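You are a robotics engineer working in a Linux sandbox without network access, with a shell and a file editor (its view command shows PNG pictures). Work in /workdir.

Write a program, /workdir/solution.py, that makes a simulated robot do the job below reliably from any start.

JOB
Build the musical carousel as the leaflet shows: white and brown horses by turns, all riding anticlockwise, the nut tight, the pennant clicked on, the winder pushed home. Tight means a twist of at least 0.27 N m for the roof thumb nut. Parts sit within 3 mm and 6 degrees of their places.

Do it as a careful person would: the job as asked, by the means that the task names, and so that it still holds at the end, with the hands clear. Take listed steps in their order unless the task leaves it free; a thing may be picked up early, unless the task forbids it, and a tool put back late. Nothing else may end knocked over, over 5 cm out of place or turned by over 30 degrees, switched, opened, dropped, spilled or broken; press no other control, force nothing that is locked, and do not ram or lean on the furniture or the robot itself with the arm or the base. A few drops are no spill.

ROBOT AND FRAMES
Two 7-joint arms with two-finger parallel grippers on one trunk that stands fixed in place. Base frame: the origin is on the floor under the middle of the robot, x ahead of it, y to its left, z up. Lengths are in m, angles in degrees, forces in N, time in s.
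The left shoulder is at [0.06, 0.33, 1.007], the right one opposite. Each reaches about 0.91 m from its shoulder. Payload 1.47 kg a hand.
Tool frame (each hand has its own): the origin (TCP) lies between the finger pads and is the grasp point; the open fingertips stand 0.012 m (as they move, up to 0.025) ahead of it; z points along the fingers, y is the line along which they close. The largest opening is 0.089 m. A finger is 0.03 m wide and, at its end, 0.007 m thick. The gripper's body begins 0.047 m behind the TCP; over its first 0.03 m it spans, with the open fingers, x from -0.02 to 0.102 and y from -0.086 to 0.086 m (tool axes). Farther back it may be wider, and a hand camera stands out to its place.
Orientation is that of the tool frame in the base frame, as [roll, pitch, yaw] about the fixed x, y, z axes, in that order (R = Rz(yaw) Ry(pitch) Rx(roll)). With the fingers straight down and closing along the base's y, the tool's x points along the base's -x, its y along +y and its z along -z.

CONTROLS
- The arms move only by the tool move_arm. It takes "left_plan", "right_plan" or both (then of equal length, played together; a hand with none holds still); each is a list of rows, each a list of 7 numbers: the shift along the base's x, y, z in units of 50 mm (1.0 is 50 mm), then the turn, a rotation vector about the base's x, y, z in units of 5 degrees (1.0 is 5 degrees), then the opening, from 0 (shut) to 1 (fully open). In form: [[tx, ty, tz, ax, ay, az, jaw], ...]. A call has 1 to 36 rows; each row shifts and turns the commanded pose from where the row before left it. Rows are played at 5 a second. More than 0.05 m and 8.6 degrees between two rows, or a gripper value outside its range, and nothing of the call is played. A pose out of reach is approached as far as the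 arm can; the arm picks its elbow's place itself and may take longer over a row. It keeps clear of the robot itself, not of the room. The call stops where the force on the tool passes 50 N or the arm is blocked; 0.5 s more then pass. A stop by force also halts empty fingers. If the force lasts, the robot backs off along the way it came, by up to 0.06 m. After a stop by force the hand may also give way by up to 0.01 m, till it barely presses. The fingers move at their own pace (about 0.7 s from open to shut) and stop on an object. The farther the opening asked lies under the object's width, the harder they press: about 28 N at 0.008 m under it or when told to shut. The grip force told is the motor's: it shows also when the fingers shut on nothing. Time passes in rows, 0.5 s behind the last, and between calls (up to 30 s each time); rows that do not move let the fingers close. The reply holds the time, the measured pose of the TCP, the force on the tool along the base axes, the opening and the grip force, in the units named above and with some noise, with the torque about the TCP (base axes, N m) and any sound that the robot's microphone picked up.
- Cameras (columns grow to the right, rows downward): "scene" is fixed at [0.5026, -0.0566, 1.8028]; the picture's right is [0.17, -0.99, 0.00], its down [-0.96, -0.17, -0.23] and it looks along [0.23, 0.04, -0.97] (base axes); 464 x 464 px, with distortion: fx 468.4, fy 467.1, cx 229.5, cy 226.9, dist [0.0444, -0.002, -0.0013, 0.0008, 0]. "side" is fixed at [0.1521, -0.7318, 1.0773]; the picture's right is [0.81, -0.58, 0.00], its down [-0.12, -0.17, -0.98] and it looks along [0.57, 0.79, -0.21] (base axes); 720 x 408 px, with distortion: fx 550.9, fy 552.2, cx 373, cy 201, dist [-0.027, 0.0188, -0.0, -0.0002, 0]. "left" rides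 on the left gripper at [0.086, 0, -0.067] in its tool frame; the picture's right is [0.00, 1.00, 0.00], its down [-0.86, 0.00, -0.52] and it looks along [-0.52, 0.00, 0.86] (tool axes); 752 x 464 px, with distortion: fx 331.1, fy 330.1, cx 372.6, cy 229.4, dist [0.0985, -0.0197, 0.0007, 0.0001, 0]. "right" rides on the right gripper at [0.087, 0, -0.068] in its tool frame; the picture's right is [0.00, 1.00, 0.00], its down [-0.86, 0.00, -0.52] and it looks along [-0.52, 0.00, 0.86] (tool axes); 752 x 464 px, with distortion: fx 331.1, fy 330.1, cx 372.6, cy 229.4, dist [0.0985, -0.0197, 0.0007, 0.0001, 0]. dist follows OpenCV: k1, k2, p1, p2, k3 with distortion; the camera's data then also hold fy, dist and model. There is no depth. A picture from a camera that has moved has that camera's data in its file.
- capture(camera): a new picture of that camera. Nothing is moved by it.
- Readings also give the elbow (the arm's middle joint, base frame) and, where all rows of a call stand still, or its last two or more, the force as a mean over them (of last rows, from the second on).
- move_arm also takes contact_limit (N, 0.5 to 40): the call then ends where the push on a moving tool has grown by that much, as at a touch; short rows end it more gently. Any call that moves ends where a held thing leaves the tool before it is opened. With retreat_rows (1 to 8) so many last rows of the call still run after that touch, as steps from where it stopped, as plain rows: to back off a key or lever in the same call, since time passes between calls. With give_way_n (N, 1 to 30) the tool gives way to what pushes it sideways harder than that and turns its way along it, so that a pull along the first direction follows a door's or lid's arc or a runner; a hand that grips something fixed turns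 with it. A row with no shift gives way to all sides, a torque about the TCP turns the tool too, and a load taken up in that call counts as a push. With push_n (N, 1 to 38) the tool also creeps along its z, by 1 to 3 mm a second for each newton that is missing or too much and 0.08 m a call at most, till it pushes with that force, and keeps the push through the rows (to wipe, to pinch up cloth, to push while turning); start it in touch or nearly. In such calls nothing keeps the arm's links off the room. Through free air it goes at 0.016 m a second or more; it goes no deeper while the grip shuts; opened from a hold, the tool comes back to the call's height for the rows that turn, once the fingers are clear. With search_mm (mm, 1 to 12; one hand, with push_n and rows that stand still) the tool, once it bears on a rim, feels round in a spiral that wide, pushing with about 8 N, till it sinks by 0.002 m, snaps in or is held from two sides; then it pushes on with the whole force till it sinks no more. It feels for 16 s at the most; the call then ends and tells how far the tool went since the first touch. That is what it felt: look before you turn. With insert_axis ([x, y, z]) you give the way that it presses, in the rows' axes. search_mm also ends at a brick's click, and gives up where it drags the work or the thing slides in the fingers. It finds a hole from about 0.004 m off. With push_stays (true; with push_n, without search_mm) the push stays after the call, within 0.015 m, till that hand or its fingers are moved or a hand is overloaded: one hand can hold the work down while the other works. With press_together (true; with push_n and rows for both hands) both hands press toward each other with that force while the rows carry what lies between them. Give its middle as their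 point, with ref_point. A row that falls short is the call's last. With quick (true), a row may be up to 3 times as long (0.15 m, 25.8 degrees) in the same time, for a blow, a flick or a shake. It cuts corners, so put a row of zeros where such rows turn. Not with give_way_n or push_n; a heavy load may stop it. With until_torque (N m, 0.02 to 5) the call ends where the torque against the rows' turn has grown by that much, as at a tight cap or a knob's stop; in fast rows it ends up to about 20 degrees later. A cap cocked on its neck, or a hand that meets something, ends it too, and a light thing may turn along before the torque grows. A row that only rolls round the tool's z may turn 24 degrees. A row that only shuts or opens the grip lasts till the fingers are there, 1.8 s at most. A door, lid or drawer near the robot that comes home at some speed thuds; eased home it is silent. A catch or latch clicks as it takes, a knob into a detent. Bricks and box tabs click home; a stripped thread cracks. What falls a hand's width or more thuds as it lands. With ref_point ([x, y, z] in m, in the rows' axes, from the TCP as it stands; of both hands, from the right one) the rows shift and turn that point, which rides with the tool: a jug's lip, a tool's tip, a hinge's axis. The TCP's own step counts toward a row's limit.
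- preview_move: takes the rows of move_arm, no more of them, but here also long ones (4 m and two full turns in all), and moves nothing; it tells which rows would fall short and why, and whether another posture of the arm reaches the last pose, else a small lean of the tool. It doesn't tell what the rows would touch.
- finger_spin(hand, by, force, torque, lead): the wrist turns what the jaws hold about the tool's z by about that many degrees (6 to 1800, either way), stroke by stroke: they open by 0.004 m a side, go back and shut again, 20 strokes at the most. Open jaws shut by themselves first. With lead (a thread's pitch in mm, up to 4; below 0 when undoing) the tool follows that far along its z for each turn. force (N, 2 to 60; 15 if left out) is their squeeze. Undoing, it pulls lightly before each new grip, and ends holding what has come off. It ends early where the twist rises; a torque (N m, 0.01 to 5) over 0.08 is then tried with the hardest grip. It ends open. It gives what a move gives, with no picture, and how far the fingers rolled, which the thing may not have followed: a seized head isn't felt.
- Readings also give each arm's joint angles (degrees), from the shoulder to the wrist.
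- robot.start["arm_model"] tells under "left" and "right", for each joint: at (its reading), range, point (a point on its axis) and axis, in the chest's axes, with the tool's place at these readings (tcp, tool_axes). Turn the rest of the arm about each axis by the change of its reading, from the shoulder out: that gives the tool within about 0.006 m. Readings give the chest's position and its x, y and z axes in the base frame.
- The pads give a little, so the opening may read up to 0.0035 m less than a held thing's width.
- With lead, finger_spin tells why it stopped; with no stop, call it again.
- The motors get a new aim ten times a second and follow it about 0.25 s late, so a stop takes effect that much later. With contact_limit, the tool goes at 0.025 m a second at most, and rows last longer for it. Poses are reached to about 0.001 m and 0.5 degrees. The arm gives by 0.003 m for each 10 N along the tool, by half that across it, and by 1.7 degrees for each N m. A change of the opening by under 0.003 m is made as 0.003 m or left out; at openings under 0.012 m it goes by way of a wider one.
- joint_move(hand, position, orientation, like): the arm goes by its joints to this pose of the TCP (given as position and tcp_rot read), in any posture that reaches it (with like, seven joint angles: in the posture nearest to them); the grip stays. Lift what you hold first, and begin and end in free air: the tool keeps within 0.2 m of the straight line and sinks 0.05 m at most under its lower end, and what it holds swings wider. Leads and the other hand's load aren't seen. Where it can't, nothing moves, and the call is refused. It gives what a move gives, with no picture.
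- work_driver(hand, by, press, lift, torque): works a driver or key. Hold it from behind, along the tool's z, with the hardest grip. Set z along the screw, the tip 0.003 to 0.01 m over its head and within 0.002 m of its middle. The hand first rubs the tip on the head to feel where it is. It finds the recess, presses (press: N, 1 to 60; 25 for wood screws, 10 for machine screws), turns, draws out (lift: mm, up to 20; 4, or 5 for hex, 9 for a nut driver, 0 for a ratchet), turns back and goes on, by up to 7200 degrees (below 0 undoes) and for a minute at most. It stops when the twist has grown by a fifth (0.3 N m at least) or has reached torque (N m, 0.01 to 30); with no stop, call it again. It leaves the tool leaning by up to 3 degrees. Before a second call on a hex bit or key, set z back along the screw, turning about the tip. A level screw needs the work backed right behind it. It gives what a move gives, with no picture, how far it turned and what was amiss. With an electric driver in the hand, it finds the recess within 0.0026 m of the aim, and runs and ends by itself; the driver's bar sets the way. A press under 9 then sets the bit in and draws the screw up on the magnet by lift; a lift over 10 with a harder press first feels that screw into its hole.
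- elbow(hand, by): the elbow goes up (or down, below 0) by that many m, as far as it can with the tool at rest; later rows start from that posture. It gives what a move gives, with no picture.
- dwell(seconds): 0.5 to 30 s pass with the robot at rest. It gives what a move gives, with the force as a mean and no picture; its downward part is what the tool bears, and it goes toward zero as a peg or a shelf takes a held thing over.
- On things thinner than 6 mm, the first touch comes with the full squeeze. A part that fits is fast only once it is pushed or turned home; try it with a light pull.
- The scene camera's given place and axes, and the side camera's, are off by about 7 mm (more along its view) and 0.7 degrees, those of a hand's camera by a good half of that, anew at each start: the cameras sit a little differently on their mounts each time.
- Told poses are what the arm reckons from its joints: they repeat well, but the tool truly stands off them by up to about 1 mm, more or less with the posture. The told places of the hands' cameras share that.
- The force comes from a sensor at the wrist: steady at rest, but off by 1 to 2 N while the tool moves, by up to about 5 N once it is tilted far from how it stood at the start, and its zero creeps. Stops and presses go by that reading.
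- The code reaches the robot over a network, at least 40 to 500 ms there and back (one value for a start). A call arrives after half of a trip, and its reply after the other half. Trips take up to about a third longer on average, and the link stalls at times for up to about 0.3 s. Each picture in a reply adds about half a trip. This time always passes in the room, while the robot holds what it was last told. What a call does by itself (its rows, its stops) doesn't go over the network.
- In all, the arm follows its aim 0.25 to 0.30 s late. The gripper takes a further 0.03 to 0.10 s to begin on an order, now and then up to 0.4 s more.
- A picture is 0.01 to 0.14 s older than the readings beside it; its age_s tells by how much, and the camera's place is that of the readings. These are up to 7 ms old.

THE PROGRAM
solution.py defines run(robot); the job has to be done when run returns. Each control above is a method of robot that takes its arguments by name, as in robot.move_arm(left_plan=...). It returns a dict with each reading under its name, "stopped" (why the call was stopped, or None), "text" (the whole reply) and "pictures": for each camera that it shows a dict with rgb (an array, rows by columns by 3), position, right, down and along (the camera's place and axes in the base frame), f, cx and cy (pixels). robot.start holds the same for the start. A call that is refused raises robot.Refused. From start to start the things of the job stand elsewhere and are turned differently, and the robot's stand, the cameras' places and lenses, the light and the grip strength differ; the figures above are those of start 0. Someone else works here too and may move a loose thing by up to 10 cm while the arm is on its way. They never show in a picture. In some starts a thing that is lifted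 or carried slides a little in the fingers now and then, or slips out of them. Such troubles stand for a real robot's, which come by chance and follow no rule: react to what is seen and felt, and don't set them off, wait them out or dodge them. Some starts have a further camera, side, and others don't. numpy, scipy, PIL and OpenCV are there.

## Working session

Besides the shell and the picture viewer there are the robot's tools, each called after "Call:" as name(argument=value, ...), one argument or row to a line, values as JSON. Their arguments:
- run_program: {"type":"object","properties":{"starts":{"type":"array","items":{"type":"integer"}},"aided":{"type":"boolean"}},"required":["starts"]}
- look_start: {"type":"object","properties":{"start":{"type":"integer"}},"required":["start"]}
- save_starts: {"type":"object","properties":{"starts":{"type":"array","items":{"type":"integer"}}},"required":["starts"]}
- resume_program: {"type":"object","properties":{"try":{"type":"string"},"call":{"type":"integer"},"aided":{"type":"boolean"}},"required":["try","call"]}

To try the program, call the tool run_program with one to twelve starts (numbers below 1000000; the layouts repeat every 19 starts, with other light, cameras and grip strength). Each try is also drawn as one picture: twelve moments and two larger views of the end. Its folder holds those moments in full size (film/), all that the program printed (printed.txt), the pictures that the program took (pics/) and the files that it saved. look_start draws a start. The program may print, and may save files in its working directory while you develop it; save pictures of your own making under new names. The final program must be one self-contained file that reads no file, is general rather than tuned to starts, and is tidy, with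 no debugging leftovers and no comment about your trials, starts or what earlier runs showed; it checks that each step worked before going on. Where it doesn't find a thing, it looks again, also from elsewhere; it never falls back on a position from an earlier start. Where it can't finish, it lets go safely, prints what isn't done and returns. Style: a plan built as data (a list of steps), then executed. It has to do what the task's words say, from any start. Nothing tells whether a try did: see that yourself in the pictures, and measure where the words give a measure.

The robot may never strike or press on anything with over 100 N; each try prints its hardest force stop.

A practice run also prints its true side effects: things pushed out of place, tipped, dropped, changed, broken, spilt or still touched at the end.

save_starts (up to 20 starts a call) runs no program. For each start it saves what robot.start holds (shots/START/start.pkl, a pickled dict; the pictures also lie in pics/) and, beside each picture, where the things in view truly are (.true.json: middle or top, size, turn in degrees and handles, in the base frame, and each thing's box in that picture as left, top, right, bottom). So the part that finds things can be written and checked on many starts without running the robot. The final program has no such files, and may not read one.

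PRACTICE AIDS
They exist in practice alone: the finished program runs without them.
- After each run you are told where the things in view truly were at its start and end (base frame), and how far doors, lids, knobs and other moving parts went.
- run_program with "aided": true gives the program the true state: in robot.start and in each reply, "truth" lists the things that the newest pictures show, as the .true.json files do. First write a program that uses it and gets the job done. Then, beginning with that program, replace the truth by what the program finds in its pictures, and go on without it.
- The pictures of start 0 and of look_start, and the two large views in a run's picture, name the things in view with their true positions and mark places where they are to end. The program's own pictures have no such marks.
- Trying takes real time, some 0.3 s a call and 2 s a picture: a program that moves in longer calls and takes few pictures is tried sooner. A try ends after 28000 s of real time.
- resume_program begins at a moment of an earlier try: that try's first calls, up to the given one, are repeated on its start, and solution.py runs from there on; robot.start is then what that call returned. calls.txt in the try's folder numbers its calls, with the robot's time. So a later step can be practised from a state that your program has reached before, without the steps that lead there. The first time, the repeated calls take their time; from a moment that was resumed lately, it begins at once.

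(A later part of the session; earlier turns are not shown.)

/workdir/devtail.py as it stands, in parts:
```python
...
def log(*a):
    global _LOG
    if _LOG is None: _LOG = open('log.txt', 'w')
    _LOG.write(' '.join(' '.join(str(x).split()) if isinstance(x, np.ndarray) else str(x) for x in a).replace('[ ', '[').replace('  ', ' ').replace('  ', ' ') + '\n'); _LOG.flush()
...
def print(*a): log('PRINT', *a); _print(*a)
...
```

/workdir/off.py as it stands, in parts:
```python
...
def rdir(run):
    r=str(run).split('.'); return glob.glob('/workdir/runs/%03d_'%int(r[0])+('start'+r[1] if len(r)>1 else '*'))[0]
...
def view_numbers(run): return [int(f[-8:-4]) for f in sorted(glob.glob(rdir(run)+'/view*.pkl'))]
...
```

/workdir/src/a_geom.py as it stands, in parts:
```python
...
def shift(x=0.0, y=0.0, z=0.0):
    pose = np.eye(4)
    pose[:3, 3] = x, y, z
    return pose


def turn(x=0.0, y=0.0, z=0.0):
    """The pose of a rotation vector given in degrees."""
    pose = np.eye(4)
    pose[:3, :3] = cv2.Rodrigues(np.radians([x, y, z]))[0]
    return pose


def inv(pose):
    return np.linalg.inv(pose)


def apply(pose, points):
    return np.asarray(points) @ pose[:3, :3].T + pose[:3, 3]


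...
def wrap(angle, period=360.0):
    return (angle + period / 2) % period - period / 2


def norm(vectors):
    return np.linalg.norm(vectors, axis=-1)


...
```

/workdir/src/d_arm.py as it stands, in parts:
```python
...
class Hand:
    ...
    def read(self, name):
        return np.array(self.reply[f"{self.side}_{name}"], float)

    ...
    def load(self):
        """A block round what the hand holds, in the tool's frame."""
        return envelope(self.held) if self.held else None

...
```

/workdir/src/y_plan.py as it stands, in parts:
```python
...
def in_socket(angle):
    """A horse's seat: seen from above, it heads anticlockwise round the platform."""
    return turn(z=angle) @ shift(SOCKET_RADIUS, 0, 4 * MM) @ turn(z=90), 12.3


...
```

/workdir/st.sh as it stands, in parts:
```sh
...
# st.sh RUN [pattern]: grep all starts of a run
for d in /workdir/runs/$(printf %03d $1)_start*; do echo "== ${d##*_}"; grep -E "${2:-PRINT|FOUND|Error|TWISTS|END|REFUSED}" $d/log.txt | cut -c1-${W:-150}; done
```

```bash
cd /workdir && cat > fin.py <<'E'
"""fin.py RUN: last true poses of the parts relative to the drum (aided runs)"""
from off import *
def final(run,upto=1e9):
    last={}
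    for n in [n for n in view_numbers(run) if n<=upto][-14:]:
        T=pickle.load(open(rdir(run)+'/view%04d.pkl'%n,'rb'))['truth']
        d=[t for t in T if t['name']=='carousel drum']
        if not d: continue
        d=d[0]; K=shift(*d['centre'][:2],0.749)@turn(z=d['yaw'])@shift(-0.00145)
        for x in T:
            c=apply(inv(K),x['centre'])*1000; k=x['name'].split()[-1]
            if k in('board','leaflet','drum'): continue
            if k=='horse': k=x['name'][0]+'h%d'%(round(np.degrees(np.arctan2(c[1],c[0]))/90)%4*90 if norm(c[:2])<70 else -1)
            last[k]='%s(%.0f %.0f %.0f y%.0f t%d)'%(k[:5],*c,wrap(x['yaw']-d['yaw']),x['tilt'])
    return ' '.join(last[k] for k in sorted(last))
if __name__=='__main__':
  for d in sorted(glob.glob('runs/%03d_start*'%int(sys.argv[1]))):
    s=d.split('start')[-1]
    for u in sys.argv[2:] or [1e9]: print(s,final('%s.%s'%(sys.argv[1],s),int(u)))
E
python fin.py 30 270 390 552 900
```

```text
0 bh270(1 -46 107 y0 t3) bh90(1 48 107 y179 t3) colum(286 -65 43 y0 t0) cover(0 -0 47 y0 t0) movem(29 0 25 y-1 t0) nut(-90 -130 12 y0 t0) penna(47 -130 19 y0 t0) platf(-1 1 64 y-1 t0) roof(275 60 20 y0 t0) wh0(44 2 107 y89 t3) wh180(-45 3 107 y-88 t3) winde(73 0 24 y0 t2)
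0 bh270(1 -46 107 y0 t3) bh90(1 48 107 y179 t3) colum(-1 1 116 y7 t0) cover(0 -0 47 y0 t0) movem(29 0 25 y-1 t0) nut(-90 -130 12 y0 t0) penna(47 -130 19 y0 t0) platf(-1 1 64 y-1 t0) roof(-1 1 179 y0 t0) wh0(44 2 107 y89 t3) wh180(-45 3 107 y-88 t3) winde(73 0 24 y0 t2)
0 bh270(2 -44 107 y0 t3) bh90(-2 46 107 y179 t3) colum(0 1 116 y7 t0) cover(0 0 47 y0 t0) movem(30 0 25 y-1 t0) nut(0 0 212 y16 t0) penna(42 -132 19 y-2 t0) platf(0 1 64 y-1 t0) roof(0 1 179 y0 t0) wh0(44 2 107 y90 t3) wh180(-45 -0 107 y-87 t1) winde(73 -0 24 y0 t2)
0 bh270(2 -45 107 y1 t3) bh90(-2 45 107 y179 t3) colum(-1 -0 116 y7 t0) cover(0 -0 47 y0 t0) movem(29 0 25 y0 t0) nut(-1 -0 212 y7 t0) penna(6 -1 237 y-5 t0) platf(-1 -0 64 y0 t0) roof(-1 -0 179 y0 t0) wh0(44 3 107 y90 t3) wh180(-46 -2 107 y-87 t3) winde(73 0 24 y0 t7)
3 bh-1(197 -62 48 y0 t5) colum(299 -64 43 y0 t0) cover(-1 0 47 y0 t0) movem(29 1 25 y0 t0) nut(-76 -129 12 y0 t0) penna(61 -129 19 y0 t0) platf(-1 0 64 y1 t0) roof(289 61 20 y0 t0) wh-1(332 -127 48 y0 t5) winde(74 1 23 y0 t3)
3 bh-1(197 -62 48 y0 t5) colum(299 -64 43 y0 t0) cover(-1 0 47 y0 t0) movem(29 1 25 y0 t0) nut(-76 -129 12 y0 t0) penna(61 -129 19 y0 t0) platf(-1 0 64 y1 t0) roof(289 61 20 y0 t0) wh-1(332 -127 48 y0 t5) winde(74 1 23 y0 t3)
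3 bh-1(197 -62 48 y0 t5) colum(299 -64 43 y0 t0) cover(-1 0 47 y0 t0) movem(29 1 25 y0 t0) nut(-76 -129 12 y0 t0) penna(61 -129 19 y0 t0) platf(-1 0 64 y1 t0) roof(289 61 20 y0 t0) wh-1(332 -127 48 y0 t5) winde(74 1 23 y0 t3)
3 bh-1(197 -62 48 y0 t5) colum(299 -64 43 y0 t0) cover(-1 0 47 y0 t0) movem(29 1 25 y0 t0) nut(-76 -129 12 y0 t0) penna(61 -129 19 y0 t0) platf(-1 0 64 y1 t0) roof(289 61 20 y0 t0) wh-1(332 -127 48 y0 t5) winde(74 1 23 y0 t3)
5 bh-1(196 -59 48 y2 t6) colum(297 -58 43 y2 t0) cover(-1 1 47 y5 t0) movem(29 -0 25 y-2 t0) nut(-76 -136 12 y2 t0) penna(61 -131 19 y2 t0) platf(0 -0 64 y0 t0) roof(282 67 20 y2 t0) wh-1(333 -120 48 y2 t6) winde(74 -0 24 y0 t3)
5 bh-1(196 -59 48 y2 t6) colum(297 -58 43 y2 t0) cover(-1 1 47 y5 t0) movem(29 -0 25 y-2 t0) nut(-76 -136 12 y2 t0) penna(61 -131 19 y2 t0) platf(0 -0 64 y0 t0) roof(282 67 20 y2 t0) wh-1(333 -120 48 y2 t6) winde(74 -0 24 y0 t3)
5 bh-1(196 -59 48 y2 t6) colum(297 -58 43 y2 t0) cover(-1 1 47 y5 t0) movem(29 -0 25 y-2 t0) nut(-76 -136 12 y2 t0) penna(61 -131 19 y2 t0) platf(0 -0 64 y0 t0) roof(282 67 20 y2 t0) wh-1(333 -120 48 y2 t6) winde(74 -0 24 y0 t3)
5 bh-1(196 -59 48 y2 t6) colum(297 -58 43 y2 t0) cover(-1 1 47 y5 t0) movem(29 -0 25 y-2 t0) nut(-76 -136 12 y2 t0) penna(61 -131 19 y2 t0) platf(0 -0 64 y0 t0) roof(282 67 20 y2 t0) wh-1(333 -120 48 y2 t6) winde(74 -0 24 y0 t3)
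```

```bash
cd /workdir && cat > si.py <<'E'
"""si.py RUN [all]: sights against the truth"""
import re,sys,glob
for d in sorted(glob.glob('runs/%03d_start*'%int(sys.argv[1]))):
    L=open(d+'/log.txt').read().split('\n'); n=0
    for i,l in enumerate(L):
        m=re.match(r' #(\d+) capture',l)
        if m: n=int(m[1])
        if l.startswith(('SIGHT','LEFT')) and L[i+1].startswith('TRUE'):
            t=L[i+1]; name=t[5:t.index('[')].strip(); off=[float(x) for x in re.search(r'off \[([^]]*)\]',t)[1].split()]
            y,bel=map(float,re.search(r'yaw (\S+) believed (\S+)',t).groups()); per={'cover':1e-9,'column':1e-9,'nut':1e-9,'platform':90,'roof':60}.get(name,360); e=(y-bel+per/2)%per-per/2
            if max(map(abs,off))>1.3 or abs(e)>2 or len(sys.argv)>2:
                print(d[14:],'#%d'%(n-1),name,l[:l.index(']')+1],'off',off,'yawerr %.1f'%e,L[i-1][:60] if l[0]=='S' else '')
E
python si.py 30; python si.py 32; python si.py 27
```

```text
0 #217 second brown horse SIGHT [-0.74 -0.41 0.33 | -0.17 0.34 yaw -0.06] off [-1.12, 0.03, 0.47] yawerr 33.9 REFIT [0.39 0.37 0.35 0.27 0.27 0.26 0.27 0.37 0.23 0.26 0.3
0 #224 second brown horse LEFT second brown horse [0.33 0.66 -0.30 | 2.63 -2.13 yaw 3.82] off [-0.21, -0.94, 0.24] yawerr 30.2 
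0 #785 pennant SIGHT [-0.43 0.13 0.17 | 0.20 0.71 yaw 0.06] off [0.11, 0.48, 0.41] yawerr -2.5 REFIT [0.71 0.66]
0 #808 pennant LEFT pennant [-0.58 0.15 1.44 | 0.01 0.09 yaw 1.28] off [-0.77, -0.52, 0.81] yawerr -6.3 
3 #35 movement SIGHT [0.90 0.15 -2.46 | -0.09 -2.36 yaw -0.20] off [0.76, -1.32, -0.16] yawerr -0.1 REFIT [0.37 0.66 0.32 0.64 0.37 0.65 0.65 0.64 0.29 0.16 0.4
3 #69 winder LEFT winder [0.31 0.72 -0.79 | 0.10 0.42 yaw 0.59] off [1.17, 13.5, 0.02] yawerr -0.2 
3 #105 winder SIGHT [-0.27 0.37 0.72 | 0.01 3.14 yaw -1.37] off [-1.08, -0.1, -0.35] yawerr 3.0 REFIT [0.57 0.59 0.25 0.55 0.16 0.55 0.55 0.55 0.25 0.25 0.2
3 #111 winder LEFT winder [0.80 0.36 -0.29 | -0.37 3.78 yaw -0.26] off [0.44, -0.55, -1.56] yawerr 1.0 
5 #71 movement SIGHT [-0.61 0.18 -0.03 | 0.11 0.14 yaw 0.83] off [0.39, -1.36, 0.65] yawerr -0.9 REFIT [0.65 0.6 0.6 0.39 0.4 0.6 0.4 0.38 0.38 0.25 0.6 0.55
5 #150 winder SIGHT [0.56 -1.23 1.37 | 0.20 3.44 yaw 4.53] off [0.76, -0.11, 0.32] yawerr -3.8 REFIT [0.48 0.57 0.31 0.57 0.03 0.56 0.57 0.57 0.32 0.41 0.2
3 #34 movement SIGHT [0.05 0.21 0.15 | 0.25 -0.29 yaw 0.10] off [0.73, -1.81, -0.04] yawerr -0.1 REFIT [0.7 0.66]
3 #48 movement LEFT movement [0.13 0.04 -0.29 | 0.28 0.56 yaw 0.32] off [0.42, -1.69, -0.11] yawerr 0.1 
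4 #37 movement SIGHT [0.25 0.42 -0.08 | 0.29 0.32 yaw 0.32] off [-0.04, -1.45, -0.37] yawerr -0.3 REFIT [0.62 0.58 0.37 0.41 0.34 0.57 0.41 0.49 0.51 0.24 0.5
4 #43 movement SIGHT [-0.10 0.01 -0.04 | -0.03 0.40 yaw -0.22] off [0.59, -1.47, 0.45] yawerr 0.4 REFIT [0.69 0.65]
9 #38 movement SIGHT [-1.22 0.55 -0.15 | 0.42 0.40 yaw 0.74] off [0.07, -1.54, -0.02] yawerr -1.0 REFIT [0.68 0.63 0.47 0.46 0.21 0.63 0.63 0.58 0.59 0.27 0.6
9 #44 movement SIGHT [0.02 0.14 0.02 | 0.24 -0.30 yaw -0.39] off [0.04, -1.89, -0.12] yawerr -0.9 REFIT [0.71 0.68]
9 #51 movement LEFT movement [-0.19 -0.00 -0.21 | -0.36 1.02 yaw -0.66] off [-0.49, -1.63, 0.5] yawerr -0.5 
1 #103 winder SIGHT [1.51 -0.12 -0.11 | 0.18 -5.90 yaw 0.28] off [0.27, 2.99, 0.46] yawerr 0.7 REFIT [0.27 0.49 0.26 0.49 0.13 0.49 0.49 0.46 0.46 0.23 0.2
1 #108 winder SIGHT [-0.65 -0.24 -0.34 | 0.48 -0.84 yaw 0.67] off [0.51, 1.96, 0.48] yawerr -0.4 REFIT [0.65 0.6 0.6 0.6 0.22 0.6 0.61 0.45 0.58 0.22 0.18 0.
1 #124 winder SIGHT [-0.12 -0.13 -0.19 | -0.08 -0.85 yaw 0.20] off [0.57, 1.44, 0.02] yawerr -0.2 REFIT [0.56 0.54 0.51 0.54 0.23 0.52 0.53 0.28 0.5 0.19 0.12
1 #129 winder SIGHT [-4.02 -0.12 -0.09 | 0.11 3.06 yaw 0.40] off [1.33, -2.44, 0.12] yawerr -0.6 REFIT [0.58 0.53 0.55 0.54 0.23 0.55 0.55 0.26 0.58 0.19 0.1
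2 #43 movement SIGHT [-0.21 -0.00 -0.10 | -0.04 0.04 yaw 0.14] off [0.38, -1.71, 0.1] yawerr -0.1 REFIT [0.67 0.63 0.63 0.5 0.16 0.63 0.39 0.64 0.43 0.3 0.3 0
2 #48 movement SIGHT [-0.07 0.02 -0.01 | 0.06 0.12 yaw -0.01] off [0.37, -2.37, 0.08] yawerr -0.1 REFIT [0.66 0.62 0.62 0.47 0.17 0.62 0.36 0.41 0.62 0.31 0.3
2 #56 movement SIGHT [0.04 -0.02 -0.00 | -0.03 -0.18 yaw 0.01] off [1.14, -2.48, 0.12] yawerr -1.1 REFIT [0.67 0.63 0.63 0.51 0.16 0.63 0.45 0.63 0.64 0.3 0.33
2 #62 movement SIGHT [-0.07 0.02 -0.01 | 0.00 0.01 yaw -0.02] off [0.27, -2.11, 0.04] yawerr -1.1 REFIT [0.66 0.63 0.63 0.5 0.15 0.62 0.48 0.63 0.63 0.32 0.2 
2 #70 movement SIGHT [-0.17 0.04 -0.05 | 0.09 0.20 yaw -0.05] off [0.68, -2.36, 0.02] yawerr -1.0 REFIT [0.66 0.62 0.62 0.48 0.16 0.62 0.39 0.35 0.62 0.31 0.3
2 #75 movement SIGHT [0.02 -0.02 -0.01 | -0.01 0.00 yaw -0.01] off [0.67, -2.5, 0.2] yawerr -1.0 REFIT [0.67 0.64 0.64 0.45 0.16 0.64 0.47 0.29 0.63 0.31 0.2
2 #81 movement SIGHT [0.06 0.00 0.05 | -0.01 0.00 yaw -0.12] off [0.81, -2.65, 0.14] yawerr -0.9 REFIT [0.68 0.64]
```

```bash
cd /workdir && grep -h -A1 "TAKE movement" runs/03[02]*/log.txt | cut -c1-130 | grep -v '^--'; python sg.py 32.3 34 movement drum 80 4
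```

```text
TAKE movement [-0.18 0.09 0.00 | 0.00 0.00 yaw 0.32] err [0.29 0.62 0.46 | -0.09 0.00 yaw -0.03] cov 71/129 pla 76/262 mov 56/224 
TRUE movement [0.582, 0.157, 0.762] off [0.16 0.48 0.31] yaw -91.0 believed -90.7 tilt 0 [0.749, 0.775]
TAKE movement [-0.28 0.03 0.00 | 0.00 0.00 yaw 0.27] err [0.08 -0.10 0.26 | -0.04 -0.01 yaw -0.03] cov 64/145 pla 63/265 mov 51/23
TRUE movement [0.585, 0.165, 0.762] off [0.25 -0.6 -0.53] yaw -90.0 believed -90.0 tilt 0 [0.749, 0.775]
TAKE movement [-0.17 0.13 0.00 | 0.00 0.00 yaw 0.16] err [0.36 -0.29 0.25 | 0.01 0.02 yaw 0.01] cov 56/141 pla 69/267 mov 54/216 w
TRUE movement [0.585, 0.165, 0.762] off [-0.28 -0.13 0.3 ] yaw -90.0 believed -90.0 tilt 0 [0.749, 0.775]
TAKE movement [-0.10 0.14 0.00 | 0.00 0.00 yaw 0.05] err [0.09 -0.53 0.12 | 0.04 -0.00 yaw -0.03] dru 80/53 cov 57/128 pla 73/209 
TRUE movement [0.605, 0.127, 0.762] off [-0.49 -0.18 0.15] yaw -90.0 believed -89.9 tilt 0 [0.749, 0.775]
TAKE movement [-0.29 0.07 0.00 | 0.00 0.00 yaw 0.16] err [0.18 -0.47 0.32 | 0.03 0.05 yaw 0.04] cov 61/142 pla 64/265 mov 51/225 w
TRUE movement [0.585, 0.165, 0.762] off [-0.02 -0.43 -0.22] yaw -90.0 believed -89.9 tilt 0 [0.749, 0.775]
TAKE movement [-0.19 0.15 0.00 | 0.00 0.00 yaw 0.39] err [0.20 -0.07 0.42 | 0.01 0.03 yaw -0.02] cov 63/125 pla 71/275 mov 59/242 
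TRUE movement [0.585, 0.151, 0.762] off [0.36 -1.05 0.23] yaw -91.0 believed -91.4 tilt 0 [0.749, 0.775]
TAKE movement [-0.15 -0.00 0.00 | 0.00 0.00 yaw 0.24] err [0.35 0.35 0.17 | 0.02 -0.01 yaw -0.01] cov 77/130 pla 80/264 mov 69/215
TRUE movement [0.585, 0.165, 0.762] off [0.36 0.44 -0.3 ] yaw -90.0 believed -90.0 tilt 0 [0.749, 0.775]
TAKE movement [-0.12 0.16 0.00 | 0.00 0.00 yaw 0.09] err [-0.28 0.79 0.38 | 0.00 0.01 yaw 0.04] cov 64/117 pla 61/264 mov 50/230 w
TRUE movement [0.587, 0.162, 0.762] off [0.72 -1.11 0.42] yaw -92.0 believed -91.7 tilt 0 [0.749, 0.775]
REFIT [0.7  0.66]
[ 0.78 -1.32 -0.24] [ 0.05 -0.76 -1.08] [30.03 0.46 25.76 | 0.37 -0.39 yaw 0.33]
```

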